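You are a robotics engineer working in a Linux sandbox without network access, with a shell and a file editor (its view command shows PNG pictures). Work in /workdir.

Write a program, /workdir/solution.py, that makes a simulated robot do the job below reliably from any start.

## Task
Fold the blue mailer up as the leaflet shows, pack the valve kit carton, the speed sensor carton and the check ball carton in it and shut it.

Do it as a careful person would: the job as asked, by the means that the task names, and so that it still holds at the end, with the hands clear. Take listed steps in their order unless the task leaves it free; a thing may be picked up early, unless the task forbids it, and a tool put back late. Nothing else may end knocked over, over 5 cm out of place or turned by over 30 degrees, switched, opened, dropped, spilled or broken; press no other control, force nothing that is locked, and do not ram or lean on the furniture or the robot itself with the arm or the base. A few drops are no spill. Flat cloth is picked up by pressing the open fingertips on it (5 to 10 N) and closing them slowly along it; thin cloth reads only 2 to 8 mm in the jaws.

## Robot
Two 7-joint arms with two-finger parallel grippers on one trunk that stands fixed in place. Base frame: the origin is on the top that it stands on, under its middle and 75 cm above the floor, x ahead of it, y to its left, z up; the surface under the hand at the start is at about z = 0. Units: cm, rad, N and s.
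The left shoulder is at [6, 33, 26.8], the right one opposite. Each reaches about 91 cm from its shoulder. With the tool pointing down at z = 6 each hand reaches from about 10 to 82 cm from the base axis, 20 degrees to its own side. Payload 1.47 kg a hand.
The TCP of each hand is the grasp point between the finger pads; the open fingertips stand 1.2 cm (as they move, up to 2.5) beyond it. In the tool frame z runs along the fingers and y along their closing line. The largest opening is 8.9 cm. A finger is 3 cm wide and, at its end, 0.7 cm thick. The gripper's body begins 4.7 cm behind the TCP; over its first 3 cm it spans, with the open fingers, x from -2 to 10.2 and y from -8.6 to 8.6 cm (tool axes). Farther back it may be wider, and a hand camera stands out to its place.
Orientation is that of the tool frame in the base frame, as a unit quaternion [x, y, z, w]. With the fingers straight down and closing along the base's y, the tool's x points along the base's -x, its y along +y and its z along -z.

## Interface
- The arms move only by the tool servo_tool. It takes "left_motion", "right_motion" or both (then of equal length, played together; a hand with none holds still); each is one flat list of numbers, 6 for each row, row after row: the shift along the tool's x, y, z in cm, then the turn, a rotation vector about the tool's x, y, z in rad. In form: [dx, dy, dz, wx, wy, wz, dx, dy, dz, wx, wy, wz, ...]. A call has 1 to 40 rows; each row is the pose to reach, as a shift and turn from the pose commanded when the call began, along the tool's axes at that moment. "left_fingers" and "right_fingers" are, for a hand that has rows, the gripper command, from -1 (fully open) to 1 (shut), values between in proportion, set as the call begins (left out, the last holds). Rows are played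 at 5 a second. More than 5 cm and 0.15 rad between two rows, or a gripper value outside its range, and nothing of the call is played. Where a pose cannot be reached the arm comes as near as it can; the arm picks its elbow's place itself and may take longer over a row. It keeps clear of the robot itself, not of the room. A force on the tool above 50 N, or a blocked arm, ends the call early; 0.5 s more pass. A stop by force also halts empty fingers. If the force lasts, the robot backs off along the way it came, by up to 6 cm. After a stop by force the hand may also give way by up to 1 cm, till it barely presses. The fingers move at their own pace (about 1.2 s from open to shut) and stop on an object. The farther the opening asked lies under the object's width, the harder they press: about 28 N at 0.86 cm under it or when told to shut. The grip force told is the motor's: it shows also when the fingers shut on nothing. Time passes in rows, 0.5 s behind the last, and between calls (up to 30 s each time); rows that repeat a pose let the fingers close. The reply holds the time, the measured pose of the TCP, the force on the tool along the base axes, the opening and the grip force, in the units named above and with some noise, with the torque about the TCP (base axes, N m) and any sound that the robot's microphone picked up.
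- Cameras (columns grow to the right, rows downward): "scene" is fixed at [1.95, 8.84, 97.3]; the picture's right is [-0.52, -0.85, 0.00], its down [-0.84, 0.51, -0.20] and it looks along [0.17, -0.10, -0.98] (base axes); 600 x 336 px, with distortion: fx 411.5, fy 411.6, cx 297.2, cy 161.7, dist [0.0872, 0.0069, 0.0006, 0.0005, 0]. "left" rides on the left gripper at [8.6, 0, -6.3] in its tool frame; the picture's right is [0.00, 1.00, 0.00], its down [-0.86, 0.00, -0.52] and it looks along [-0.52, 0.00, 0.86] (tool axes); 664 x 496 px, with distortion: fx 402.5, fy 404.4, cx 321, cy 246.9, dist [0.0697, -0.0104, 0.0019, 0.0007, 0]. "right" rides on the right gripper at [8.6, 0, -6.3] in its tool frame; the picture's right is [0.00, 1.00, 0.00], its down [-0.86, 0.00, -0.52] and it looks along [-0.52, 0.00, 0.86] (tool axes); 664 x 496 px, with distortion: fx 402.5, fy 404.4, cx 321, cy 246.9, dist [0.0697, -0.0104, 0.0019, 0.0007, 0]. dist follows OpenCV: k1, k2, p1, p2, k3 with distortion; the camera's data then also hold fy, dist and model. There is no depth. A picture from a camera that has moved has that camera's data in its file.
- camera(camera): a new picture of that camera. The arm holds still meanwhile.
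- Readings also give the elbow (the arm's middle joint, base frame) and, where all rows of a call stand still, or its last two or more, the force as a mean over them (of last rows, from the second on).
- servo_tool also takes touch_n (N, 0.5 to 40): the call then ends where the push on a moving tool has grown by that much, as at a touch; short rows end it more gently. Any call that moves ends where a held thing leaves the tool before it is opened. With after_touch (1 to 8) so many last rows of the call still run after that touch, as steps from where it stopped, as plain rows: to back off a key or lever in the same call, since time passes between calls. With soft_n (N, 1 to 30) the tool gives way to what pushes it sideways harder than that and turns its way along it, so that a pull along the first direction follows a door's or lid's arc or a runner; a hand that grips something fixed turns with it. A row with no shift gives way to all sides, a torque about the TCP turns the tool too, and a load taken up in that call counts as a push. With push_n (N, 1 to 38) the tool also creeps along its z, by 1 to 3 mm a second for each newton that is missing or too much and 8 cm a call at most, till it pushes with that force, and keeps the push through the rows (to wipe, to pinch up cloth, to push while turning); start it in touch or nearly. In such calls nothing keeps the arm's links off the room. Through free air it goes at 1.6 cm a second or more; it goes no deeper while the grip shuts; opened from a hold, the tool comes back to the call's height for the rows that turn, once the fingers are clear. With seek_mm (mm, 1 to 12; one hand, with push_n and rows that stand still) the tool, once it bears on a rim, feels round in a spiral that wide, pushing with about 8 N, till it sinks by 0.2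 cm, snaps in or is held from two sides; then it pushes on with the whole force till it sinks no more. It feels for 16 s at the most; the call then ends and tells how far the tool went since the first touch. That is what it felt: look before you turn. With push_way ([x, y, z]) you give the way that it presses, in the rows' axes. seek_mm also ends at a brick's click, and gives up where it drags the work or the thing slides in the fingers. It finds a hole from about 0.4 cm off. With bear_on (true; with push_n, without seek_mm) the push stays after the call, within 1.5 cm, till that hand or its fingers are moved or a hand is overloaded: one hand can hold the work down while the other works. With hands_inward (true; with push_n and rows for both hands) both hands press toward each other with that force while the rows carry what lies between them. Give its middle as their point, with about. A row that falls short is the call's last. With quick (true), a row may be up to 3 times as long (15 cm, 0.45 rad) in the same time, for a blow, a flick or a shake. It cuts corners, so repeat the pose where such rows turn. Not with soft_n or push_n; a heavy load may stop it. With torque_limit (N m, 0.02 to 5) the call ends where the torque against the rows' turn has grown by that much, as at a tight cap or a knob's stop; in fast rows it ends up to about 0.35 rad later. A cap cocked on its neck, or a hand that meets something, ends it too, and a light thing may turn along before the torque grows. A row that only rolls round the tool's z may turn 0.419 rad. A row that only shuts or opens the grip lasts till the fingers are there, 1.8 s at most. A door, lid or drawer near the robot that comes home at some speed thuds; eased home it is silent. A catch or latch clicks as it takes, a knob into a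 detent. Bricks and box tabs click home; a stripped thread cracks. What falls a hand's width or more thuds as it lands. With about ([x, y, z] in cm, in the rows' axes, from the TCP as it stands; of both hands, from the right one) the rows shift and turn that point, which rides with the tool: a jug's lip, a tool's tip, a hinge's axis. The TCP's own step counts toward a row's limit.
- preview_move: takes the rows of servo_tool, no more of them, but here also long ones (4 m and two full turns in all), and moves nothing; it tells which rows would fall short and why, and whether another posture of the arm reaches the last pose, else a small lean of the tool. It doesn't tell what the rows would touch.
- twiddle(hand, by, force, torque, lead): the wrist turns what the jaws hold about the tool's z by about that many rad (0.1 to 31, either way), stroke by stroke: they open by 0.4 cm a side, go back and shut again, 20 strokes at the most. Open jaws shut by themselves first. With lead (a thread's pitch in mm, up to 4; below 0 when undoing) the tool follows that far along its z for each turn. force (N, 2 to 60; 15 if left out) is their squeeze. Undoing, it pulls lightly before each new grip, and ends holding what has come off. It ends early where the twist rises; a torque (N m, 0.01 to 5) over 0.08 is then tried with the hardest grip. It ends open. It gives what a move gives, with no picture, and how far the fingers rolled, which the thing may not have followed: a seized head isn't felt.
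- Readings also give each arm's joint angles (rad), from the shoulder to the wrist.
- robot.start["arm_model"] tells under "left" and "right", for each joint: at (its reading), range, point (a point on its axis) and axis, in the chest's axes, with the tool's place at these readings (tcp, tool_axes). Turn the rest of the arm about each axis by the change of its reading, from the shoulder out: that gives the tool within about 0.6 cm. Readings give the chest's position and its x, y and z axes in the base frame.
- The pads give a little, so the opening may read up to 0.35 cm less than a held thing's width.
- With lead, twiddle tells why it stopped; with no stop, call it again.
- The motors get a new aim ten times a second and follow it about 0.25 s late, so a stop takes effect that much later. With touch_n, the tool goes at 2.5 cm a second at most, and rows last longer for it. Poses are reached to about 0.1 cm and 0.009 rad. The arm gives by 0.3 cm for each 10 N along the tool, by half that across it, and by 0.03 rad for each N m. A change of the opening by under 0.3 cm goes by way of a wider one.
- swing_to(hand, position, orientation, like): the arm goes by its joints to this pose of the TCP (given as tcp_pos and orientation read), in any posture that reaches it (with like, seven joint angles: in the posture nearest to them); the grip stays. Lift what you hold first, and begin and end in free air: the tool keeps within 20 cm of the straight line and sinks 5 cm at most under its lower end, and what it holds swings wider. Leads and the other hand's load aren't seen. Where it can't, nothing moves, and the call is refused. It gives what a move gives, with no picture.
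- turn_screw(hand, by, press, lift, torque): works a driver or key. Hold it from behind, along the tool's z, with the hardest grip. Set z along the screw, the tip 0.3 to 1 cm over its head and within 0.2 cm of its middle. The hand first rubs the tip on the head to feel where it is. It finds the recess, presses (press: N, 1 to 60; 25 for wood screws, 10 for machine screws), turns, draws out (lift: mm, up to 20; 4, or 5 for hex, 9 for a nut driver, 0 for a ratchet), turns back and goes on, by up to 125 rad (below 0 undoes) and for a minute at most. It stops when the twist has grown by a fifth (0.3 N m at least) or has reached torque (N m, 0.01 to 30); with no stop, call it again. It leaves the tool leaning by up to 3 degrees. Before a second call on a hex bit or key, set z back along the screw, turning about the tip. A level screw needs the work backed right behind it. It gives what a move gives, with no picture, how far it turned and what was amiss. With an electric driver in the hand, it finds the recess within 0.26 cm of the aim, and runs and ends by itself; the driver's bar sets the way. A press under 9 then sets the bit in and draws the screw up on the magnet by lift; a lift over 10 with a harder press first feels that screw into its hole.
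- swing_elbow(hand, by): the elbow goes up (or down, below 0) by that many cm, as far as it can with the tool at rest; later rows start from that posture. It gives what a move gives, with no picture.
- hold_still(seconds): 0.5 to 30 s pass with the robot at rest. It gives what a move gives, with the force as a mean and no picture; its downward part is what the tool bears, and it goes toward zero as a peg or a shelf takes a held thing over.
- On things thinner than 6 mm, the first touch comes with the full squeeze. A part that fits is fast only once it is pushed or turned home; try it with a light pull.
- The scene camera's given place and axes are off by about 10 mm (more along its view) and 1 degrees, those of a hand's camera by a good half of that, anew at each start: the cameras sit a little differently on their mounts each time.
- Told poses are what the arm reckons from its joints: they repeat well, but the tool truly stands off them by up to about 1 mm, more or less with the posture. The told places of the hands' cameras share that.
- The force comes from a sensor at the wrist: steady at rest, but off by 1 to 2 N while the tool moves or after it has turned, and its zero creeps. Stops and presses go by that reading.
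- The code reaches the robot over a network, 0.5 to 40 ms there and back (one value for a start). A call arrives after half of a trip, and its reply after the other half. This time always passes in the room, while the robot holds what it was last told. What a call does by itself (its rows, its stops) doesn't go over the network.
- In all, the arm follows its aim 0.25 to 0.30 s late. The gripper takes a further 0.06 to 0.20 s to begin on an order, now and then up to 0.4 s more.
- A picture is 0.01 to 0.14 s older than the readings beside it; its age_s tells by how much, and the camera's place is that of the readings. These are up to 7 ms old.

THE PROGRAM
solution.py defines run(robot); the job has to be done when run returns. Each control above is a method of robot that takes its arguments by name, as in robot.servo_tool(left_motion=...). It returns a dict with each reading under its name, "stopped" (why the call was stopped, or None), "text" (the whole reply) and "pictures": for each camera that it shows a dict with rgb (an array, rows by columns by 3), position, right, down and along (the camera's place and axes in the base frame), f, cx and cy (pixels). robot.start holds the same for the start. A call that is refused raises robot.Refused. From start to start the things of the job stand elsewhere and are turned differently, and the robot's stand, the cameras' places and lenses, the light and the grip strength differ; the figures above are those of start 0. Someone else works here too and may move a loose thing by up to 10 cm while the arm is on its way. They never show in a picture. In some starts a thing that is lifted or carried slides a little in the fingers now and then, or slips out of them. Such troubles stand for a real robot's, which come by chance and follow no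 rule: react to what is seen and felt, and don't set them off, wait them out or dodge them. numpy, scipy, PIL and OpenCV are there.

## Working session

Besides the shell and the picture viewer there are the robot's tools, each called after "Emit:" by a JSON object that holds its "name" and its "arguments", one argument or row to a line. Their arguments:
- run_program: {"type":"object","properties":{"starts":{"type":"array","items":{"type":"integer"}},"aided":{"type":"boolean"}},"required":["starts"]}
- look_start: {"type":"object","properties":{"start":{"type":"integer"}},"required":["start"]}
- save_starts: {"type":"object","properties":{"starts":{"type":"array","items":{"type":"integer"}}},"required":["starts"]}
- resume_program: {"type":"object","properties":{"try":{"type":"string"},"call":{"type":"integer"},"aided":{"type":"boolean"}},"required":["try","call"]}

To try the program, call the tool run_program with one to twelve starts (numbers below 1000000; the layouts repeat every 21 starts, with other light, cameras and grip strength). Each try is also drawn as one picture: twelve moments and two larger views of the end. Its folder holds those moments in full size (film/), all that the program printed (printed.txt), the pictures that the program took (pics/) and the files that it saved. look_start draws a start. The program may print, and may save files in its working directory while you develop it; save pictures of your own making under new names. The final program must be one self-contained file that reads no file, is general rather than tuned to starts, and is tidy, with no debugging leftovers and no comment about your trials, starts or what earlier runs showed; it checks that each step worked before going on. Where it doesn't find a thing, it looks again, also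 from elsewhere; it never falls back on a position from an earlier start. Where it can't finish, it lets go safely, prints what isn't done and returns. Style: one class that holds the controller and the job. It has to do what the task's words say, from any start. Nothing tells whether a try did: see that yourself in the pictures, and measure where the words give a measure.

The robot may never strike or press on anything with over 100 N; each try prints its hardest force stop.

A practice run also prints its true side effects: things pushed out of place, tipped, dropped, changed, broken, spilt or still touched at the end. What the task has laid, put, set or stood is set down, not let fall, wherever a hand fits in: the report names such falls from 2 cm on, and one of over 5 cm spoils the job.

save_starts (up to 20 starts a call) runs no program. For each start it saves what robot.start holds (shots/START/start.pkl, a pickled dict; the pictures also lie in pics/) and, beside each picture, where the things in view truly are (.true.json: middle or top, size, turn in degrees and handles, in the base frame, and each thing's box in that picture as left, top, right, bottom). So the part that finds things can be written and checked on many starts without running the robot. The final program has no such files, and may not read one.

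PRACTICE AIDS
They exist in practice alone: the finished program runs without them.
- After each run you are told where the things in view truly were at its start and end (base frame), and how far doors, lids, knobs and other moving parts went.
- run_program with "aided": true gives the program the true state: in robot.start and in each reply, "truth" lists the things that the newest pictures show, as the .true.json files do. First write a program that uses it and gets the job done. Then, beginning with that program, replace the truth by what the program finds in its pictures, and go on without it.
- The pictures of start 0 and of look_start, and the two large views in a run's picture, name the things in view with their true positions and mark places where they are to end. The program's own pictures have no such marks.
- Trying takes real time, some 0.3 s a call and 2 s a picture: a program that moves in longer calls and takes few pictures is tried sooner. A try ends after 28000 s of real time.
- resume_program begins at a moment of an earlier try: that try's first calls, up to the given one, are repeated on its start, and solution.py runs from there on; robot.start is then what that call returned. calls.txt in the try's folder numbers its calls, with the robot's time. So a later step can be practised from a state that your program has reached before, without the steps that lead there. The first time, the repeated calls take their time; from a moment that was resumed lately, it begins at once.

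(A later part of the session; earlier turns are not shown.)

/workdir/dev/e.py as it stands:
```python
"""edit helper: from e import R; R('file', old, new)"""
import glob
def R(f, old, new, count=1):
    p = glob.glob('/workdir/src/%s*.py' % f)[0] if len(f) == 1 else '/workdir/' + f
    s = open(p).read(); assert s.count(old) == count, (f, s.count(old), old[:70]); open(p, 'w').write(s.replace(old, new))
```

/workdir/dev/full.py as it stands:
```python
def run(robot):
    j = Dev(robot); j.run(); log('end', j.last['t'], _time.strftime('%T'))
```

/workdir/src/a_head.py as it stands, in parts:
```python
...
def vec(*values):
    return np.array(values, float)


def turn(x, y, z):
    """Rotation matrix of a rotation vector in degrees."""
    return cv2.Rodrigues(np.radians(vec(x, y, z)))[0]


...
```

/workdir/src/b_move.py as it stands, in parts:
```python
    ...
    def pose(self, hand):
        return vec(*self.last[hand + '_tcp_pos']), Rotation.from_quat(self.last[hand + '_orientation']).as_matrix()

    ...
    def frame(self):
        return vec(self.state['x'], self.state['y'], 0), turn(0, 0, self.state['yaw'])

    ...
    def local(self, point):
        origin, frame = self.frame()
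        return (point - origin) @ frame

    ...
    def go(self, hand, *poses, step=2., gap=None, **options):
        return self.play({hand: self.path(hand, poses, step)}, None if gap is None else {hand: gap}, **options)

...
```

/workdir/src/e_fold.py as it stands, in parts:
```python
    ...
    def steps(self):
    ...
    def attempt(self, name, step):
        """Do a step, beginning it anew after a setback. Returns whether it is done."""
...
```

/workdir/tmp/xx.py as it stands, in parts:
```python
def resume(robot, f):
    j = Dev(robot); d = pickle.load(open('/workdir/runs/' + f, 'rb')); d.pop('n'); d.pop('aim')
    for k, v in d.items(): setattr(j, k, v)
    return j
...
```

```bash
cd /workdir && ls runs/093_start103 runs/092_start103 | head -40; sed -n 120,135p runs/088_start103/calls.txt | cut -c1-260; tail -20 runs/093_start103/log.txt | cut -c1-220; git -C /workdir status 2>/dev/null | head -3
```

```text
runs/092_start103:
calls.txt
film
film.png
log.txt
pics
printed.txt
solution.py
t001.json
t002.json
t003.json

runs/093_start103:
calls.txt
film
film.png
log.txt
pics
printed.txt
solution.py
step03.pkl
step04.pkl
step05.pkl
t003.json
t011.json
t019.json
t021.json
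t029.json
t038.json
t045.json
120 235.7 s servo_tool
121 237.7 s servo_tool
122 237.7 s camera
123 241.1 s servo_tool
124 241.1 s camera
125 245.9 s servo_tool
126 246.5 s servo_tool
127 247.3 s servo_tool
128 249.3 s servo_tool
129 250.8 s servo_tool
130 253.2 s servo_tool
131 256.6 s servo_tool
      holder r [ 24.63 -18.98   1.52] F [-3.7 -2.6 24.8] g 8.53 14.0 [ 0.14 -0.28  0.69  3.05  0.56  0.36  1.86]
  37 look:586<fold_front_wall:1119 l [-2.01 15.06 18.82] F [ 0.  0. -0.] g 0.0  J[-0.  -1.1  0.6  2.7  0.6  1.4  1.8] 
      holder r [ 24.63 -18.98   1.52] F [-4.1 -2.4 24.8] g 8.53 14.2 [ 0.14 -0.28  0.69  3.05  0.56  0.36  1.86]
* 38 locate OK [131  27] [25.18  1.33 -1.51] err [0.01 0.08] front 83/82, back 57?, lid 1?, flap 5?, Lfe -10/-10, Rfe -17/-10?
===== 5 fold the back wall call 38 t 249.7 20:42:22
  39 trace:305<fold_back_wall:1133 l [20.33 -5.1  16.46] F [ 0. -0.  0.] g 0.0   
      holder r [ 24.63 -18.97   1.52] F [-3.8 -2.2 24.6] g 8.53 14.3 [ 0.14 -0.28  0.69  3.05  0.56  0.36  1.86]
  40 fold_back_wall:1134 l [ 2.09 -5.08  4.26] F [ 3. -1.  1.] g 0.0   
      holder r [ 24.62 -18.97   1.49] F [-3.7 -2.9 25.6] g 8.55 15.2 [ 0.14 -0.28  0.69  3.06  0.56  0.35  1.86]
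  41 fold_back_wall:1136 l [ 1.34 -5.19  3.05] F [0. 2. 8.] g 0.0   stopped in row 26 (left hand): TOUCH was asked; the commanded pose now lies on the row's line, as far along as
      holder r [ 24.62 -18.96   1.48] F [-3.6 -2.6 25.6] g 8.55 15.0 [ 0.14 -0.28  0.69  3.06  0.56  0.35  1.86]
  42 fold_back_wall:1137 l [ 1.79 -5.17  4.4 ] F [1. 1. 1.] g 0.0   
      holder r [ 24.62 -18.96   1.48] F [-3.5 -2.6 25.7] g 8.55 14.6 [ 0.14 -0.28  0.69  3.06  0.56  0.35  1.86]
  43 fold_back_wall:1138 l [ 1.84 14.23 25.74] F [-0. -0.  0.] g 0.0 ERR 0.4/1 J[-0.2  -0.93  0.6   2.47  0.48  1.5   1.7 ]  
      holder r [ 24.62 -18.95   1.48] F [-3.8 -2.7 25.5] g 8.55 15.1 [ 0.14 -0.28  0.69  3.06  0.56  0.35  1.86]
  44 look:586<fold_back_wall:1141 l [-0.94 16.91 19.  ] F [-0.  0.  0.] g 0.0  J[-0.1 -1.1  0.6  2.7  0.5  1.4  1.7] 
      holder r [ 24.61 -18.97   1.48] F [-3.6 -2.8 25.7] g 8.55 14.7 [ 0.14 -0.28  0.69  3.06  0.56  0.35  1.86]
* 45 locate OK [146   8] [25.18  1.33 -1.37] err [0.05 0.14] front 82, back 83?, lid 2/1?, flap 5/4, Lfe -10/-10, Lbe -11/-11, Rfe -17/-10?, Rbe -13/-11?
  46 lift:253<fold_back_wall:1144 r [ -0.32 -20.5    1.63] F [-0.  0.  0.] g 7.95   stopped in row 3 (right hand): the held thing left the tool; the commanded pose is now the measured one
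  47 lift:253<fold_back_wall:1144 r [ -0.22 -20.62  10.94] F [ 0. -0.  0.] g 7.95   
```

```bash
cd /workdir && cat runs/088_start103/printed.txt | tail -8; cat > dev/x.py <<'EOF'
def run(robot):
    j = resume(robot, '093_start103/step05.pkl'); j.peek=()
    j.holder = {'right': (1.65, 26)}
    log('start', j.pose('right')[0], j.pose('left')[0], j.last['text'][:900])
    j.first, j.stop = 5, 7
    for n, f in j.steps(): log('RESULT', j.attempt(n, f))
EOF
dev/xb
```

```text
Stopped: stopped in row 2 (right hand): the arm was blocked (arm near the robot's body); the commanded pose is now the measured one. Not done: fold the back wall, fold the left ears, fold the right ears, fold the right side wall, fold the left side wall, pack the valve kit carton, pack the speed sensor carton, pack the check ball carton, fold the wings and the flap, shut the lid.
```

Emit:
{"name": "resume_program", "arguments": {
  "try": "088_start103",
  "call": 126,
  "aided": true
}}

```text
start 103: the program ran to its end; ended at 356 s after 49 calls; force stops 0; side effects: parts mailer front is still touched; picture: runs/094_start103/film.png
truly, at the start (base frame, cm): blue mailer middle [6.1, 17.2, 0.2], turned -89.0 degrees; valve kit carton middle [27.5, 46.5, 0.9], turned -143.0 degrees; blue mailer inside top [6.5, 17.2, 0.3], turned -89.0 degrees; speed sensor carton middle [34.2, -10.1, 0.9], turned -81.0 degrees; check ball carton middle [16.0, -4.0, 0.8], turned 106.0 degrees; leaflet middle [51.0, 22.2, 13.3], turned -85.0 degrees; blue mailer tuck flap middle [31.0, 17.8, 0.2], turned to 0.0 degrees (shut 90.0, open 0.0); blue mailer left lid wing middle [22.8, 28.1, 0.2], turned to 0.0 degrees (shut 90.0, open 0.0); blue mailer right lid wing middle [23.3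, 7.1, 0.2], turned to 0.0 degrees (shut 90.0, open 0.0); blue mailer lid middle [23.0, 17.6, 0.2], turned to 0.0 degrees (shut 90.0, open 0.0); blue mailer left back ear middle [14.2, 28.8, 0.2], turned to -0.0 degrees (shut 90.0, open 0.0); blue mailer right back ear middle [14.7, 6.0, 0.2], turned to -0.0 degrees (shut 90.0, open 0.0)
truly, at the end (base frame, cm): blue mailer middle [24.9, -5.1, 0.2], turned -90.0 degrees; blue mailer inside top [25.3, -5.1, 0.3], turned -90.0 degrees; speed sensor carton middle [33.2, -33.5, 0.9], turned -150.0 degrees; check ball carton middle [28.6, -37.9, 0.8], turned 30.0 degrees; blue mailer right front ear middle [19.1, -16.4, 3.2], turned to -9.9 degrees (shut 90.0, open 0.0); blue mailer front wall middle [19.5, -5.1, 3.3], turned to 89.7 degrees (shut 90.0, open 0.0); blue mailer right outer wall middle [24.9, -17.6, 0.2], turned to 0.2 degrees (shut 90.0, open 0.0); blue mailer left lid wing middle [33.1, 5.5, 11.4], turned to 0.1 degrees (shut 90.0, open 0.0); blue mailer right wall top middle [24.9, -21.1, 0.2], turned to -0.4 degrees (shut 90.0, open 0.0); blue mailer right back ear middle [31.5, -16.4, 3.0], turned to -11.4 degrees (shut 90.0, open 0.0); blue mailer back wall middle [31.1, -5.1, 3.2], turned to 76.1 degrees (shut 90.0, open 0.0); blue mailer left front ear middle [21.9, 4.4, 3.2], turned to 77.8 degrees (shut 90.0, open 0.0); blue mailer left back ear middle [28.8, 4.6, 3.6], turned to 74.3 degrees (shut 90.0, open 0.0); blue mailer right inner wall middle [24.9, -24.5, 0.2], turned to 0.4 degrees (shut 90.0, open 0.0); blue mailer right lid wing middle [33.1, -15.6, 11.4], turned to 0.5 degrees (shut 90.0, open 0.0); blue mailer lid middle [33.1, -5.1, 11.4], turned to 0.8 degrees (shut 90.0, open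 0.0)
truly, parts that move: blue mailer tuck flap turns from 90 (shut) to 0 (open) degrees: 0 at the start, 0 to 5.1 on the way, 4 at the end; blue mailer left lid wing turns from 90 (shut) to 0 (open) degrees: 0 at the start, 0 to 0.6 on the way, 0.1 at the end; blue mailer right lid wing turns from 90 (shut) to 0 (open) degrees: 0 at the start, 0 to 0.6 on the way, 0.5 at the end; blue mailer lid turns from 90 (shut) to 0 (open) degrees: 0 at the start, 0 to 1.7 on the way, 0.8 at the end; blue mailer left back ear turns from 90 (shut) to 0 (open) degrees: -0 at the start, -29.7 to 148 on the way, 74.3 at the end; blue mailer right back ear turns from 90 (shut) to 0 (open) degrees: -0 at the start, -29.7 to 0.3 on the way, -11.4 at the end; blue mailer right inner wall turns from 90 (shut) to 0 (open) degrees: 0.4 at the start, 0.1 to 0.5 on the way, 0.4 at the end; blue mailer right wall top turns from 90 (shut) to 0 (open) degrees: -0.4 at the start, -0.4 to -0.1 on the way, -0.4 at the end
Setback in the step "fold the back wall": stopped in row 4 (right hand): the arm was blocked (arm near the robot's body); the commanded pose is now the measured one
```

```bash
cd /workdir && cut -c1-230 runs/094_start103/log.txt | grep -v "^left_\|^right_\|^chest" | head -60
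```

```text
start [ 25.4  -19.05   1.  ] [45.61 -4.15 18.51] t: 246.5
left joints allow a turn about the tool's z of: [5.934, -0.524]
stops so far: 1
stopped in row 1 (right hand): the arm was blocked (arm near the r
===== 5 fold the back wall call 0 t 246.5 20:51:29
  1 trace:315<fold_back_wall:1182 l [20.3  -4.98 16.09] F [0. 0. 0.] g 0.0   stopped in row 1 (right hand): the arm was blocked (arm near the robot's body); the commanded pose is now the 
      holder r [ 25.18 -19.11   0.74] F [ 0.4  1.4 13.7] g 8.61 8.8 [ 0.08 -0.22  0.73  3.05  0.53  0.27  1.86]
  2 lift:257<bear_again:334 r [  0.19 -20.76  -0.3 ] F [-0.  0.  4.] g 8.24 ERR 0.7/1 J[ 0.1  -0.26  0.72  3.06  0.56  0.33  1.84]  
  3 push:254<bear:326 r [  0.33 -20.67  -0.45] F [-1. -1.  5.] g 8.32   stopped in row 4 (right hand): the arm was blocked (arm near the robot's body); the commanded pose is now the 
!!!!! RuntimeError("stopped in row 4 (right hand): the arm was blocked (arm near the robot's body); the commanded pose is now the measured one") 
  4 withdraw:1544<regroup:1548 r [  0.27 -20.69  26.36] F [-0.  0.  0.] g 8.0   
  5 grip:249<withdraw:1542 l [20.31 -4.98 16.04] F [0. 0. 0.] g 2.99   
  6 withdraw:1544<regroup:1548 l [21.29 -4.85 25.56] F [ 0.  0. -0.] g 2.99   
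  7 travel:279<swing_home:297 r [  6.65 -31.11  30.43] F [-2. -0.  0.] g 8.0  J[ 0.4 -0.8 -0.2  2.4 -0.1  1.5  0.3] 
  8 settle_posture:291<swing_home:298 r [  7.48 -25.15  30.42] F [-1. -1.  0.] g 8.0  J[ 0.3 -0.7  0.   2.4  0.   1.5  0.3] 
  9 travel:279<stand_by:784 r [  5.62 -31.14  24.45] F [-0.  0.  0.] g 8.0  J[-0.2 -0.9  0.2  2.6  0.2  1.4  1.5] 
  10 travel:279<swing_home:297 l [ 5.05 28.79 29.58] F [ 0. -0.  0.] g 2.99  J[-1.7  1.2  2.5  2.4 -0.6  1.9  1. ] 
  11 settle_posture:291<swing_home:298 l [ 6.24 22.84 29.55] F [0. 0. 0.] g 2.99  J[ 0.3 -0.7  0.   2.4  0.   1.5  0.3] 
  12 travel:279<stand_by:784 l [ 4.07 28.82 23.48] F [0. 0. 0.] g 2.99  J[-0.2 -0.9  0.2  2.6  0.2  1.4  1.5] 
* 14 locate OK [227  11] [25.22  1.12 -1.  ] err [0.06 0.17] front 83, back 55?, lid 1?, flap 5?, Lfe -11/-10, Rfe -11
  15 travel:279<regroup:1554 l [20.28 -4.97 25.67] F [0. 0. 0.] g 2.99  J[ 0.1  0.4  0.7  1.5 -0.1  1.4  2.4] 
  16 travel:279<regroup:1554 r [  0.56 -20.1   26.45] F [-0.  0. -0.] g 8.0  J[-0.  -1.   0.4  2.6  0.4  1.5  1.8] 
===== 5 fold the back wall call 16 t 285.5 20:51:56
  17 look:600<hold_side_panel:1144 r [ -3.04 -16.01  15.91] F [ 0. -0.  0.] g 8.0  J[ 0.1 -1.   0.7  2.8  0.6  1.3  1.9] 
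* 18 locate OK [133   6] [25.23  0.95 -1.16] err [0.03 0.02] front 83/82, back 56/56?, lid 1/1?, flap 5/5?, Lfe -11/-10?, Rfe -10/-10
  19 trace:315<hold_down:319 r [ -0.09 -20.29   1.49] F [-0.  0.  0.] g 8.0   
  20 lift:257<hold_down:320 r [ -0.03 -20.26   0.32] F [0. 0. 1.] g 8.03   stopped in row 10 (right hand): TOUCH was asked; the commanded pose now lies on the row's line, as far along a
  21 push:254<bear:326 r [  0.09 -20.26   0.22] F [-4. -7. 26.] g 8.55   
  22 trace:315<fold_back_wall:1182 l [20.34 -5.07 16.64] F [0. 0. 0.] g 0.0   
      holder r [ 24.92 -19.29   1.56] F [-4.  -6.  25.5] g 8.55 14.5 [ 0.1  -0.28  0.71  3.05  0.56  0.36  1.85]
  23 fold_back_wall:1183<attempt:1563 l [ 2.14 -5.07  4.29] F [2. 0. 1.] g 0.0   
      holder r [ 24.92 -19.28   1.55] F [-4.1 -5.2 25.4] g 8.55 15.0 [ 0.1  -0.28  0.71  3.05  0.56  0.36  1.85]
  24 fold_back_wall:1185<attempt:1563 l [ 1.31 -5.2   3.07] F [2. 2. 7.] g 0.0   stopped in row 28 (left hand): TOUCH was asked; the commanded pose now lies on the row's line, as far along as
      holder r [ 24.92 -19.27   1.55] F [-3.9 -5.3 25.1] g 8.55 14.2 [ 0.1  -0.28  0.71  3.05  0.56  0.36  1.85]
  25 fold_back_wall:1186<attempt:1563 l [ 1.73 -5.16  4.41] F [1. 0. 1.] g 0.0   
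      holder r [ 24.92 -19.26   1.55] F [-4.2 -5.4 25.1] g 8.55 14.7 [ 0.1  -0.28  0.71  3.05  0.56  0.36  1.85]
  26 fold_back_wall:1187<attempt:1563 l [ 1.68 13.97 25.95] F [-0.  0.  0.] g 0.0 ERR 0.4/1 J[ 0.01 -0.84  0.5   2.47  0.36  1.44  1.87]  
      holder r [ 24.93 -19.26   1.53] F [-4.1 -5.1 24.9] g 8.55 14.5 [ 0.1  -0.28  0.71  3.05  0.56  0.36  1.85]
  27 look:600<fold_back_wall:1190 l [-0.92 16.98 19.01] F [-0. -0.  0.] g 0.0  J[ 0.1 -1.   0.5  2.7  0.4  1.3  1.8] 
      holder r [ 24.93 -19.25   1.52] F [-4.3 -5.2 25.1] g 8.55 14.4 [ 0.1  -0.28  0.71  3.05  0.56  0.36  1.85]
* 28 locate OK [147   8] [25.11  1.11 -0.74] err [-0.01  0.17] front 82, back 84/84?, lid 1/1?, flap 5/4?, Lfe -10/-10, Lbe -11/-11, Rfe -10/-10?, Rbe -13/-11?
  29 lift:257<fold_back_wall:1193 r [ -0.01 -20.4    1.83] F [-1. -0.  0.] g 8.0   stopped in row 3 (right hand): the held thing left the tool; the commanded pose is now the measured one
  30 lift:257<fold_back_wall:1193 r [  0.03 -20.43  11.02] F [-0. -0. -0.] g 8.0   
RESULT True
===== 6 fold the left ears call 30 t 321.6 20:52:46
  31 trace:315<fold_ears:1243 l [-1.92 19.96 15.  ] F [-0.  0.  0.] g 0.0   
  32 look:600<take_front_wall:1201 r [ -3.07 -13.01  15.83] F [-0. -0.  0.] g 8.0  J[ 0.2 -0.9  0.6  2.8  0.5  1.2  2.1] 
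* 33 locate OK [153   8] [25.19  1.05 -1.02] err [0.02 0.15] front 82, back 84?, lid 1/1?, flap 5/4?, Lfe -10/-10?, Lbe -12/-11, Rfe -10/-10, Rbe -12/-11
  34 trace:315<take_front_wall:1202 r [-5.78 -6.34  7.59] F [ 0. -0.  0.] g 4.52   
  35 trace:315<take_front_wall:1203 r [-5.53 -6.36  2.56] F [-0. -0. -0.] g 4.52   
  36 grip:249<pinch:342 r [-5.52 -6.35  2.44] F [ 0. -0. -0.] g 0.29   
  37 slide:351<fold_ears:1245 r [ -5.42 -12.44   2.46] F [-0. -0. -0.] g 0.29   
  38 look:600<fold_ears:1246 l [-0.94 16.86 14.02] F [0. 0. 0.] g 0.0  J[ 0.1 -0.8  0.7  2.7  0.6  1.1  2. ] 
* 39 locate OK [122   8] [25.04 -4.99 -0.01] err [0.07 0.11] front 90/90, back 82/82?, lid 1/1?, flap 5?, Lfe -10/-10, Lbe -12/-11, Rfe -10/-10?, Rbe -12/-11?
  40 fold_ear:1234<fold_ears:1249 l [10.72 12.81  1.83] F [-0.  0.  0.] g 0.0   
  41 fold_ear:1235<fold_ears:1249 l [3.08 6.48 1.78] F [-0.  0.  1.] g 0.0   
  42 fold_ear:1236<fold_ears:1249 l [ 0.05 19.46  6.64] F [-0. -0. -0.] g 0.0   
  43 look:600<fold_ears:1251 l [-0.92 14.94 13.97] F [-0. -0.  0.] g 0.0  J[ 0.1 -0.8  0.8  2.7  0.6  1.1  2. ] 
* 44 locate OK [126   9] [24.93 -4.99 -0.09] err [0.03 0.11] front 91/90, back 78/76?, lid -2/1?, flap 5?, Lfe -10/-10, Lbe 74/74, Rfe -10/-10?, Rbe -12/-11?
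  45 fold_ear:1234<fold_ears:1249 l [-10.47  13.13   3.16] F [0. 0. 0.] g 0.0   
```

```bash
cd /workdir && cat > tmp/ed46.py <<'EOF'
from e import R
R('b', """        there = vec(x, y, 0) + turn(0, 0, yaw) @ self.local(point), turn(0, 0, yaw - self.state['yaw']) @ axes
        halfway = (point + there[0]) / 2, turn(0, 0, (yaw - self.state['yaw']) / 2) @ axes
        self.go(hand, halfway, there, step=1.2)
""", """        twist = turn(0, 0, yaw - self.state['yaw'])
        self.go(hand, (vec(x, y, 0) + twist @ (point - self.frame()[0]), twist @ axes), step=1.2)
""")
EOF
PYTHONPATH=dev python3 tmp/ed46.py; dev/b dev dev/full.py
```

```text
(no output)
```

Emit:
{"name": "run_program", "arguments": {
  "starts": [111,112,113,114,115,116,117,118,119,120,121,122],
  "aided": true
}}

```text
start 111: the program ran to its end; ended at 788 s after 387 calls; force stops 0; side effects: none; picture: runs/095_start111/film.png
truly, at the start (base frame, cm): blue mailer middle [6.3, 16.8, 0.2], turned -80.0 degrees; valve kit carton middle [35.0, 42.3, 0.9], turned -87.0 degrees; speed sensor carton middle [15.9, -14.0, 0.9], turned -92.0 degrees; check ball carton middle [37.2, -18.1, 0.8], turned 159.0 degrees; leaflet middle [51.7, 25.2, 13.3], turned -94.0 degrees; blue mailer right lid wing middle [24.8, 9.3, 0.2], turned to 0.0 degrees (shut 90.0, open 0.0); blue mailer tuck flap middle [30.9, 21.1, 0.2], turned to 0.0 degrees (shut 90.0, open 0.0); blue mailer lid middle [23.0, 19.7, 0.2], turned to 0.0 degrees (shut 90.0, open 0.0); blue mailer right back ear middle [16.5, 7.0, 0.2], turned to -0.0 degrees (shut 90.0, open 0.0); blue mailer back wall middle [14.8, 18.3, 0.2], turned to -0.0 degrees (shut 90.0, open 0.0); blue mailer left lid wing middle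 [21.3, 30.1, 0.2], turned to 0.0 degrees (shut 90.0, open 0.0); blue mailer right inner wall middle [9.6, -2.3, 0.2], turned to -0.0 degrees (shut 90.0, open 0.0); blue mailer right wall top middle [9.0, 1.1, 0.2], turned to -0.0 degrees (shut 90.0, open 0.0); blue mailer right outer wall middle [8.4, 4.5, 0.2], turned to 0.0 degrees (shut 90.0, open 0.0)
truly, at the end (base frame, cm): blue mailer middle [25.0, 0.7, 0.2], turned -91.0 degrees; blue mailer left wall top middle [25.2, 9.7, 6.5], turned to 80.9 degrees (shut 90.0, open 0.0); blue mailer left lid wing middle [25.3, 8.7, 3.9], turned to 95.0 degrees (shut 90.0, open 0.0); blue mailer lid middle [25.1, 0.7, 6.2], turned to 91.3 degrees (shut 90.0, open 0.0); blue mailer left inner wall middle [25.2, 9.3, 3.5], turned to 98.3 degrees (shut 90.0, open 0.0); blue mailer left outer wall middle [25.2, 10.0, 3.3], turned to 89.6 degrees (shut 90.0, open 0.0); blue mailer right wall top middle [24.8, -8.4, 6.5], turned to 81.7 degrees (shut 90.0, open 0.0); blue mailer front wall middle [19.6, 0.8, 3.3], turned to 89.1 degrees (shut 90.0, open 0.0); blue mailer tuck flap middle [19.9, 0.8, 3.2], turned to 88.3 degrees (shut 90.0, open 0.0); blue mailer right outer wall middle [24.8, -8.7, 3.3], turned to 89.6 degrees (shut 90.0, open 0.0); blue mailer right lid wing middle [25.0, -7.3, 3.9], turned to 96.5 degrees (shut 90.0, open 0.0); blue mailer back wall middle [30.4, 0.5, 3.3], turned to 91.2 degrees (shut 90.0, open 0.0); blue mailer right inner wall middle [24.8, -8.0, 3.5], turned to 97.6 degrees (shut 90.0, open 0.0); blue mailer right front ear middle [21.8, -8.3, 3.2], turned to 89.5 degrees (shut 90.0, open 0.0); leaflet middle [51.7, 25.2, 13.3], turned -94.0 degrees
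truly, parts that move: blue mailer right lid wing turns from 90 (shut) to 0 (open) degrees: 0 at the start, 0 to 172 on the way, 96.5 at the end; blue mailer tuck flap turns from 90 (shut) to 0 (open) degrees: 0 at the start, -0.1 to 116.3 on the way, 88.3 at the end; blue mailer lid turns from 90 (shut) to 0 (open) degrees: 0 at the start, -1.1 to 91.3 on the way, 91.3 at the end; blue mailer right back ear turns from 90 (shut) to 0 (open) degrees: -0 at the start, -28.3 to 148.3 on the way, 89.5 at the end; blue mailer back wall turns from 90 (shut) to 0 (open) degrees: -0 at the start, -0 to 147.8 on the way, 91.2 at the end; blue mailer left lid wing turns from 90 (shut) to 0 (open) degrees: 0 at the start, 0 to 172 on the way, 95 at the end; blue mailer right inner wall turns from 90 (shut) to 0 (open) degrees: -0 at the start, -0 to 110.6 on the way, 97.6 at the end; blue mailer right wall top turns from 90 (shut) to 0 (open) degrees: -0 at the start, -0.3 to 98.3 on the way, 81.7 at the end

start 112: the program ran to its end; ended at 845 s after 418 calls; force stops 0; side effects: none; picture: runs/095_start112/film.png
truly, at the start (base frame, cm): blue mailer middle [9.5, 15.9, 0.2], turned -95.0 degrees; blue mailer inside top [9.9, 15.9, 0.3], turned -95.0 degrees; check ball carton middle [1.0, -13.1, 0.8], turned -116.0 degrees; leaflet middle [50.9, 19.8, 13.3], turned -95.0 degrees; blue mailer tuck flap middle [34.4, 13.7, 0.2], turned to 0.0 degrees (shut 90.0, open 0.0); blue mailer right lid wing middle [25.4, 3.9, 0.2], turned to 0.0 degrees (shut 90.0, open 0.0); blue mailer lid middle [26.4, 14.4, 0.2], turned to 0.0 degrees (shut 90.0, open 0.0); blue mailer left lid wing middle [27.3, 24.9, 0.2], turned to 0.0 degrees (shut 90.0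, open 0.0); blue mailer right back ear middle [16.9, 3.8, 0.2], turned to -0.0 degrees (shut 90.0, open 0.0); blue mailer back wall middle [18.0, 15.1, 0.2], turned to -0.0 degrees (shut 90.0, open 0.0)
truly, at the end (base frame, cm): blue mailer left wall top middle [24.8, 9.5, 6.5], turned to 81.1 degrees (shut 90.0, open 0.0); blue mailer left lid wing middle [24.9, 8.5, 3.9], turned to 93.6 degrees (shut 90.0, open 0.0); blue mailer lid middle [24.7, 0.5, 6.2], turned to 91.3 degrees (shut 90.0, open 0.0); blue mailer left inner wall middle [24.8, 9.1, 3.5], turned to 98.1 degrees (shut 90.0, open 0.0); blue mailer left front ear middle [21.7, 9.5, 3.2], turned to 89.5 degrees (shut 90.0, open 0.0); blue mailer left outer wall middle [24.8, 9.8, 3.3], turned to 89.6 degrees (shut 90.0, open 0.0); blue mailer right wall top middle [24.5, -8.5, 6.5], turned to 81.7 degrees (shut 90.0, open 0.0); blue mailer front wall middle [19.2, 0.6, 3.3], turned to 89.1 degrees (shut 90.0, open 0.0); blue mailer tuck flap middle [19.5, 0.6, 3.2], turned to 88.3 degrees (shut 90.0, open 0.0); blue mailer right outer wall middle [24.5, -8.9, 3.3], turned to 89.6 degrees (shut 90.0, open 0.0); blue mailer right lid wing middle [24.6, -7.5, 3.9], turned to 95.8 degrees (shut 90.0, open 0.0); blue mailer right inner wall middle [24.5, -8.2, 3.5], turned to 97.6 degrees (shut 90.0, open 0.0); blue mailer back wall middle [30.0, 0.4, 3.3], turned to 91.2 degrees (shut 90.0, open 0.0); blue mailer right front ear middle [21.4, -8.5, 3.2], turned to 89.5 degrees (shut 90.0, open 0.0); leaflet middle [50.9, 19.8, 13.3], turned -95.0 degrees
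truly, parts that move: blue mailer tuck flap turns from 90 (shut) to 0 (open) degrees: 0 at the start, 0 to 119.4 on the way, 88.3 at the end; blue mailer right lid wing turns from 90 (shut) to 0 (open) degrees: 0 at the start, 0 to 172 on the way, 95.8 at the end; blue mailer lid turns from 90 (shut) to 0 (open) degrees: 0 at the start, -0.7 to 91.3 on the way, 91.3 at the end; blue mailer left lid wing turns from 90 (shut) to 0 (open) degrees: 0 at the start, -0.1 to 172 on the way, 93.6 at the end; blue mailer right back ear turns from 90 (shut) to 0 (open) degrees: -0 at the start, -30.7 to 147.9 on the way, 89.5 at the end; blue mailer back wall turns from 90 (shut) to 0 (open) degrees: -0 at the start, -0 to 148.4 on the way, 91.2 at the end; blue mailer left inner wall turns from 90 (shut) to 0 (open) degrees: -0 at the start, -0 to 109.5 on the way, 98.1 at the end; blue mailer left back ear turns from 90 (shut) to 0 (open) degrees: -0 at the start, -30.7 to 148.3 on the way, 89.5 at the end

start 113: the program ran to its end; ended at 898 s after 416 calls; force stops 0; side effects: none; picture: runs/095_start113/film.png
truly, at the start (base frame, cm): blue mailer middle [5.9, -16.9, 0.2], turned -78.0 degrees; valve kit carton middle [25.3, 8.0, 0.9], turned 21.0 degrees; blue mailer inside top [6.3, -16.9, 0.3], turned -78.0 degrees; speed sensor carton middle [18.5, -43.2, 0.9], turned 104.0 degrees; check ball carton middle [28.2, -38.7, 0.8], turned -108.0 degrees; leaflet middle [49.6, -12.9, 13.3], turned -96.0 degrees; blue mailer tuck flap middle [30.3, -11.9, 0.2], turned to 0.0 degrees (shut 90.0, open 0.0); blue mailer left lid wing middle [20.4, -3.2, 0.2], turned to 0.0 degrees (shut 90.0, open 0.0); blue mailer lid middle [22.5, -13.5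, 0.2], turned to 0.0 degrees (shut 90.0, open 0.0); blue mailer left back ear middle [11.8, -4.1, 0.2], turned to -0.0 degrees (shut 90.0, open 0.0); blue mailer back wall middle [14.3, -15.2, 0.2], turned to -0.0 degrees (shut 90.0, open 0.0)
truly, at the end (base frame, cm): blue mailer middle [25.1, 0.0, 0.2], turned -90.0 degrees; valve kit carton middle [25.5, 5.1, 1.2], turned -180.0 degrees; blue mailer inside top [25.5, 0.0, 0.3], turned -90.0 degrees; speed sensor carton middle [34.8, -33.6, 1.9], turned -90.0 degrees; check ball carton middle [31.9, -29.8, 0.8], turned -60.0 degrees; blue mailer right lid wing middle [30.5, -10.5, 11.7], turned to 8.0 degrees (shut 90.0, open 0.0); blue mailer left lid wing middle [30.7, 10.5, 11.7], turned to -0.9 degrees (shut 90.0, open 0.0); blue mailer tuck flap middle [30.2, 0.0, 19.7], turned to 1.6 degrees (shut 90.0, open 0.0); blue mailer right wall top middle [25.1, -9.0, 6.5], turned to 83.9 degrees (shut 90.0, open 0.0); blue mailer left wall top middle [25.0, 9.0, 6.5], turned to 81.1 degrees (shut 90.0, open 0.0); blue mailer lid middle [30.8, 0.0, 11.7], turned to 8.5 degrees (shut 90.0, open 0.0); blue mailer right back ear middle [28.4, -9.0, 3.4], turned to 89.4 degrees (shut 90.0, open 0.0); blue mailer left back ear middle [28.3, 9.0, 3.4], turned to 89.4 degrees (shut 90.0, open 0.0); blue mailer right outer wall middle [25.1, -9.4, 3.3], turned to 89.5 degrees (shut 90.0, open 0.0); blue mailer left outer wall middle [25.0, 9.4, 3.3], turned to 89.6 degrees (shut 90.0, open 0.0); blue mailer right inner wall middle [25.1, -8.6, 3.4], turned to 95.4 degrees (shut 90.0, open 0.0)
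truly, parts that move: blue mailer tuck flap turns from 90 (shut) to 0 (open) degrees: 0 at the start, 0 to 89.1 on the way, 1.6 at the end; blue mailer left lid wing turns from 90 (shut) to 0 (open) degrees: 0 at the start, -1.1 to 0.1 on the way, -0.9 at the end; blue mailer lid turns from 90 (shut) to 0 (open) degrees: 0 at the start, 0 to 23.6 on the way, 8.5 at the end; blue mailer left back ear turns from 90 (shut) to 0 (open) degrees: -0 at the start, -36.4 to 146.2 on the way, 89.4 at the end; blue mailer back wall turns from 90 (shut) to 0 (open) degrees: -0 at the start, -0 to 149.8 on the way, 84.7 at the end; blue mailer right lid wing turns from 90 (shut) to 0 (open) degrees: 0 at the start, 0 to 8 on the way, 8 at the end; blue mailer right back ear turns from 90 (shut) to 0 (open) degrees: -0 at the start, -36.4 to 144.9 on the way, 89.4 at the end; blue mailer right outer wall turns from 90 (shut) to 0 (open) degrees: 0 at the start, 0 to 90.4 on the way, 89.5 at the end
Setback in the step "pack the speed sensor carton": the speed sensor carton is not to be found
Setback in the step "pack the speed sensor carton": the speed sensor carton is not to be found
Setback in the step "pack the speed sensor carton": the speed sensor carton is not to be found
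Not done: pack the speed sensor carton, pack the check ball carton, fold the wings and the flap, shut the lid.

start 114: the program ran to its end; ended at 765 s after 384 calls; force stops 0; side effects: none; picture: runs/095_start114/film.png
truly, at the start (base frame, cm): blue mailer middle [12.7, -15.6, 0.2], turned -80.0 degrees; valve kit carton middle [20.2, 16.1, 0.9], turned 125.0 degrees; blue mailer inside top [13.1, -15.5, 0.3], turned -80.0 degrees; speed sensor carton middle [31.6, -39.7, 0.9], turned 7.0 degrees; check ball carton middle [26.2, -32.6, 0.8], turned 164.0 degrees; leaflet middle [51.4, -7.9, 13.3], turned -94.0 degrees; blue mailer tuck flap middle [37.3, -11.2, 0.2], turned to 0.0 degrees (shut 90.0, open 0.0); blue mailer left lid wing middle [27.5, -2.3, 0.2], turned to 0.0 degrees (shut 90.0, open 0.0); blue mailer lid middle [29.4, -12.6, 0.2], turned to 0.0 degrees (shut 90.0, open 0.0); blue mailer right lid wing middle [31.2, -23.0, 0.2], turned to 0.0 degrees (shut 90.0, open 0.0); blue mailer left back ear middle [19.0, -2.9, 0.2], turned to -0.0 degrees (shut 90.0, open 0.0); blue mailer back wall middle [21.1, -14.1, 0.2], turned to -0.0 degrees (shut 90.0, open 0.0); blue mailer right inner wall middle [16.1, -34.7, 0.2], turned to -0.0 degrees (shut 90.0, open 0.0); blue mailer right back ear middle [22.9, -25.3, 0.2], turned to -0.0 degrees (shut 90.0, open 0.0)
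truly, at the end (base frame, cm): blue mailer left wall top middle [25.0, 9.9, 6.5], turned to 80.9 degrees (shut 90.0, open 0.0); blue mailer left lid wing middle [25.1, 8.9, 3.9], turned to 94.3 degrees (shut 90.0, open 0.0); blue mailer lid middle [24.8, 0.8, 6.2], turned to 91.3 degrees (shut 90.0, open 0.0); blue mailer left inner wall middle [25.0, 9.5, 3.5], turned to 98.3 degrees (shut 90.0, open 0.0); blue mailer left outer wall middle [25.0, 10.2, 3.3], turned to 89.6 degrees (shut 90.0, open 0.0); blue mailer right wall top middle [24.6, -8.2, 6.5], turned to 82.5 degrees (shut 90.0, open 0.0); blue mailer front wall middle [19.4, 1.0, 3.3], turned to 89.1 degrees (shut 90.0, open 0.0); blue mailer tuck flap middle [19.7, 1.0, 3.2], turned to 88.3 degrees (shut 90.0, open 0.0); blue mailer right outer wall middle [24.6, -8.5, 3.3], turned to 89.6 degrees (shut 90.0, open 0.0); blue mailer back wall middle [30.1, 0.7, 3.3], turned to 91.2 degrees (shut 90.0, open 0.0); blue mailer right lid wing middle [24.8, -7.1, 3.9], turned to 95.7 degrees (shut 90.0, open 0.0); blue mailer right inner wall middle [24.6, -7.8, 3.4], turned to 96.8 degrees (shut 90.0, open 0.0); blue mailer right front ear middle [21.6, -8.1, 3.2], turned to 89.5 degrees (shut 90.0, open 0.0); leaflet middle [51.4, -7.9, 13.3], turned -94.0 degrees
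truly, parts that move: blue mailer tuck flap turns from 90 (shut) to 0 (open) degrees: 0 at the start, 0 to 114.9 on the way, 88.3 at the end; blue mailer left lid wing turns from 90 (shut) to 0 (open) degrees: 0 at the start, 0 to 172 on the way, 94.3 at the end; blue mailer lid turns from 90 (shut) to 0 (open) degrees: 0 at the start, -0.9 to 91.3 on the way, 91.3 at the end; blue mailer right lid wing turns from 90 (shut) to 0 (open) degrees: 0 at the start, 0 to 172 on the way, 95.7 at the end; blue mailer left back ear turns from 90 (shut) to 0 (open) degrees: -0 at the start, -32 to 146.7 on the way, 89.5 at the end; blue mailer back wall turns from 90 (shut) to 0 (open) degrees: -0 at the start, -0.1 to 149 on the way, 91.2 at the end; blue mailer right inner wall turns from 90 (shut) to 0 (open) degrees: -0 at the start, -0 to 109.8 on the way, 96.8 at the end; blue mailer right back ear turns from 90 (shut) to 0 (open) degrees: -0 at the start, -32 to 146.9 on the way, 89.5 at the end

start 115: the program ran to its end; ended at 771 s after 384 calls; force stops 0; side effects: none; picture: runs/095_start115/film.png
truly, at the start (base frame, cm): blue mailer middle [9.3, -16.0, 0.2], turned -101.0 degrees; valve kit carton middle [29.0, 18.9, 0.9], turned -112.0 degrees; blue mailer inside top [9.7, -16.1, 0.3], turned -101.0 degrees; speed sensor carton middle [33.0, -44.5, 0.9], turned 6.0 degrees; check ball carton middle [40.2, -33.7, 0.8], turned 141.0 degrees; leaflet middle [50.0, 5.3, 13.3], turned -85.0 degrees; blue mailer left lid wing middle [27.9, -8.8, 0.2], turned to 0.0 degrees (shut 90.0, open 0.0); blue mailer tuck flap middle [33.9, -20.6, 0.2], turned to 0.0 degrees (shut 90.0, open 0.0); blue mailer lid middle [26.0, -19.2,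 0.2], turned to 0.0 degrees (shut 90.0, open 0.0); blue mailer left back ear middle [19.7, -6.4, 0.2], turned to 0.0 degrees (shut 90.0, open 0.0); blue mailer right lid wing middle [24.1, -29.5, 0.2], turned to 0.0 degrees (shut 90.0, open 0.0); blue mailer back wall middle [17.8, -17.6, 0.2], turned to -0.0 degrees (shut 90.0, open 0.0); blue mailer right back ear middle [15.5, -28.8, 0.2], turned to -0.0 degrees (shut 90.0, open 0.0); blue mailer left inner wall middle [12.9, 3.1, 0.2], turned to -0.0 degrees (shut 90.0, open 0.0); blue mailer left wall top middle [12.3, -0.3, 0.2], turned to -0.0 degrees (shut 90.0, open 0.0); blue mailer left outer wall middle [11.6, -3.7, 0.2], turned to 0.0 degrees (shut 90.0, open 0.0)
truly, at the end (base frame, cm): blue mailer left wall top middle [24.9, 9.4, 6.5], turned to 80.8 degrees (shut 90.0, open 0.0); blue mailer left lid wing middle [25.0, 8.4, 3.9], turned to 94.1 degrees (shut 90.0, open 0.0); blue mailer lid middle [24.8, 0.3, 6.2], turned to 91.3 degrees (shut 90.0, open 0.0); blue mailer left inner wall middle [24.9, 9.0, 3.5], turned to 98.5 degrees (shut 90.0, open 0.0); blue mailer left outer wall middle [24.9, 9.7, 3.3], turned to 89.6 degrees (shut 90.0, open 0.0); blue mailer right wall top middle [24.6, -8.7, 6.5], turned to 80.6 degrees (shut 90.0, open 0.0); blue mailer front wall middle [19.3, 0.4, 3.3], turned to 89.1 degrees (shut 90.0, open 0.0); blue mailer tuck flap middle [19.6, 0.4, 3.2], turned to 88.3 degrees (shut 90.0, open 0.0); blue mailer right outer wall middle [24.6, -9.0, 3.3], turned to 89.6 degrees (shut 90.0, open 0.0); blue mailer right lid wing middle [24.8, -7.6, 3.9], turned to 95.9 degrees (shut 90.0, open 0.0); blue mailer right inner wall middle [24.6, -8.3, 3.5], turned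 to 98.7 degrees (shut 90.0, open 0.0); blue mailer back wall middle [30.1, 0.3, 3.3], turned to 91.2 degrees (shut 90.0, open 0.0); blue mailer right front ear middle [21.6, -8.6, 3.2], turned to 89.5 degrees (shut 90.0, open 0.0); leaflet middle [50.0, 5.3, 13.3], turned -85.0 degrees
truly, parts that move: blue mailer left lid wing turns from 90 (shut) to 0 (open) degrees: 0 at the start, 0 to 172 on the way, 94.1 at the end; blue mailer tuck flap turns from 90 (shut) to 0 (open) degrees: 0 at the start, 0 to 113.6 on the way, 88.3 at the end; blue mailer lid turns from 90 (shut) to 0 (open) degrees: 0 at the start, -0.8 to 91.3 on the way, 91.3 at the end; blue mailer left back ear turns from 90 (shut) to 0 (open) degrees: 0 at the start, -28.8 to 146.1 on the way, 89.5 at the end; blue mailer right lid wing turns from 90 (shut) to 0 (open) degrees: 0 at the start, 0 to 172 on the way, 95.9 at the end; blue mailer back wall turns from 90 (shut) to 0 (open) degrees: -0 at the start, -0 to 147.9 on the way, 91.2 at the end; blue mailer right back ear turns from 90 (shut) to 0 (open) degrees: -0 at the start, -28.8 to 145.7 on the way, 89.5 at the end; blue mailer left inner wall turns from 90 (shut) to 0 (open) degrees: -0 at the start, -0 to 110.1 on the way, 98.5 at the end

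start 116: the program ran to its end; ended at 808 s after 407 calls; force stops 0; side effects: none; picture: runs/095_start116/film.png
truly, at the start (base frame, cm): blue mailer middle [4.5, -16.5, 0.2], turned -78.0 degrees; valve kit carton middle [28.7, 22.5, 0.9], turned 180.0 degrees; blue mailer inside top [4.9, -16.4, 0.3], turned -78.0 degrees; speed sensor carton middle [31.1, -30.3, 0.9], turned -170.0 degrees; check ball carton middle [22.6, -32.1, 0.8], turned 109.0 degrees; leaflet middle [52.7, 5.5, 13.3], turned -89.0 degrees; blue mailer tuck flap middle [28.9, -11.1, 0.2], turned to 0.0 degrees (shut 90.0, open 0.0); blue mailer left lid wing middle [18.8, -2.6, 0.2], turned to 0.0 degrees (shut 90.0, open 0.0); blue mailer lid middle [21.1, -12.8, 0.2], turned to 0.0 degrees (shut 90.0, open 0.0); blue mailer right lid wing middle [23.3, -23.1, 0.2], turned to 0.0 degrees (shut 90.0, open 0.0); blue mailer right back ear middle [15.2, -25.8, 0.2], turned to -0.0 degrees (shut 90.0, open 0.0)
truly, at the end (base frame, cm): blue mailer middle [24.8, 0.5, 0.2], turned -91.0 degrees; blue mailer left wall top middle [24.9, 9.5, 6.5], turned to 82.0 degrees (shut 90.0, open 0.0); blue mailer left lid wing middle [25.0, 8.5, 3.9], turned to 94.5 degrees (shut 90.0, open 0.0); blue mailer lid middle [24.8, 0.5, 6.2], turned to 91.3 degrees (shut 90.0, open 0.0); blue mailer left inner wall middle [24.9, 9.1, 3.5], turned to 97.3 degrees (shut 90.0, open 0.0); blue mailer left outer wall middle [24.9, 9.8, 3.3], turned to 89.6 degrees (shut 90.0, open 0.0); blue mailer left front ear middle [21.9, 9.5, 3.2], turned to 89.5 degrees (shut 90.0, open 0.0); blue mailer right wall top middle [24.6, -8.6, 6.5], turned to 80.9 degrees (shut 90.0, open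 0.0); blue mailer front wall middle [19.3, 0.5, 3.3], turned to 89.1 degrees (shut 90.0, open 0.0); blue mailer tuck flap middle [19.6, 0.5, 3.2], turned to 88.3 degrees (shut 90.0, open 0.0); blue mailer right outer wall middle [24.6, -8.9, 3.3], turned to 89.6 degrees (shut 90.0, open 0.0); blue mailer right lid wing middle [24.8, -7.5, 3.9], turned to 96.5 degrees (shut 90.0, open 0.0); blue mailer back wall middle [30.1, 0.4, 3.3], turned to 91.2 degrees (shut 90.0, open 0.0); blue mailer right inner wall middle [24.6, -8.2, 3.5], turned to 98.4 degrees (shut 90.0, open 0.0); blue mailer right front ear middle [21.6, -8.5, 3.2], turned to 89.5 degrees (shut 90.0, open 0.0); leaflet middle [52.7, 5.5, 13.3], turned -89.0 degrees
truly, parts that move: blue mailer tuck flap turns from 90 (shut) to 0 (open) degrees: 0 at the start, 0 to 114.3 on the way, 88.3 at the end; blue mailer left lid wing turns from 90 (shut) to 0 (open) degrees: 0 at the start, -0.1 to 172 on the way, 94.5 at the end; blue mailer lid turns from 90 (shut) to 0 (open) degrees: 0 at the start, -0.9 to 91.3 on the way, 91.3 at the end; blue mailer right lid wing turns from 90 (shut) to 0 (open) degrees: 0 at the start, 0 to 172 on the way, 96.5 at the end; blue mailer right back ear turns from 90 (shut) to 0 (open) degrees: -0 at the start, -29.6 to 148.5 on the way, 89.5 at the end; blue mailer right inner wall turns from 90 (shut) to 0 (open) degrees: -0 at the start, -0 to 109.7 on the way, 98.4 at the end; blue mailer right outer wall turns from 90 (shut) to 0 (open) degrees: 0 at the start, -0.1 to 90.4 on the way, 89.6 at the end; blue mailer back wall turns from 90 (shut) to 0 (open) degrees: -0 at the start, -0 to 148.4 on the way, 91.2 at the end

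start 117: the program ran to its end; ended at 781 s after 385 calls; force stops 0; side effects: none; picture: runs/095_start117/film.png
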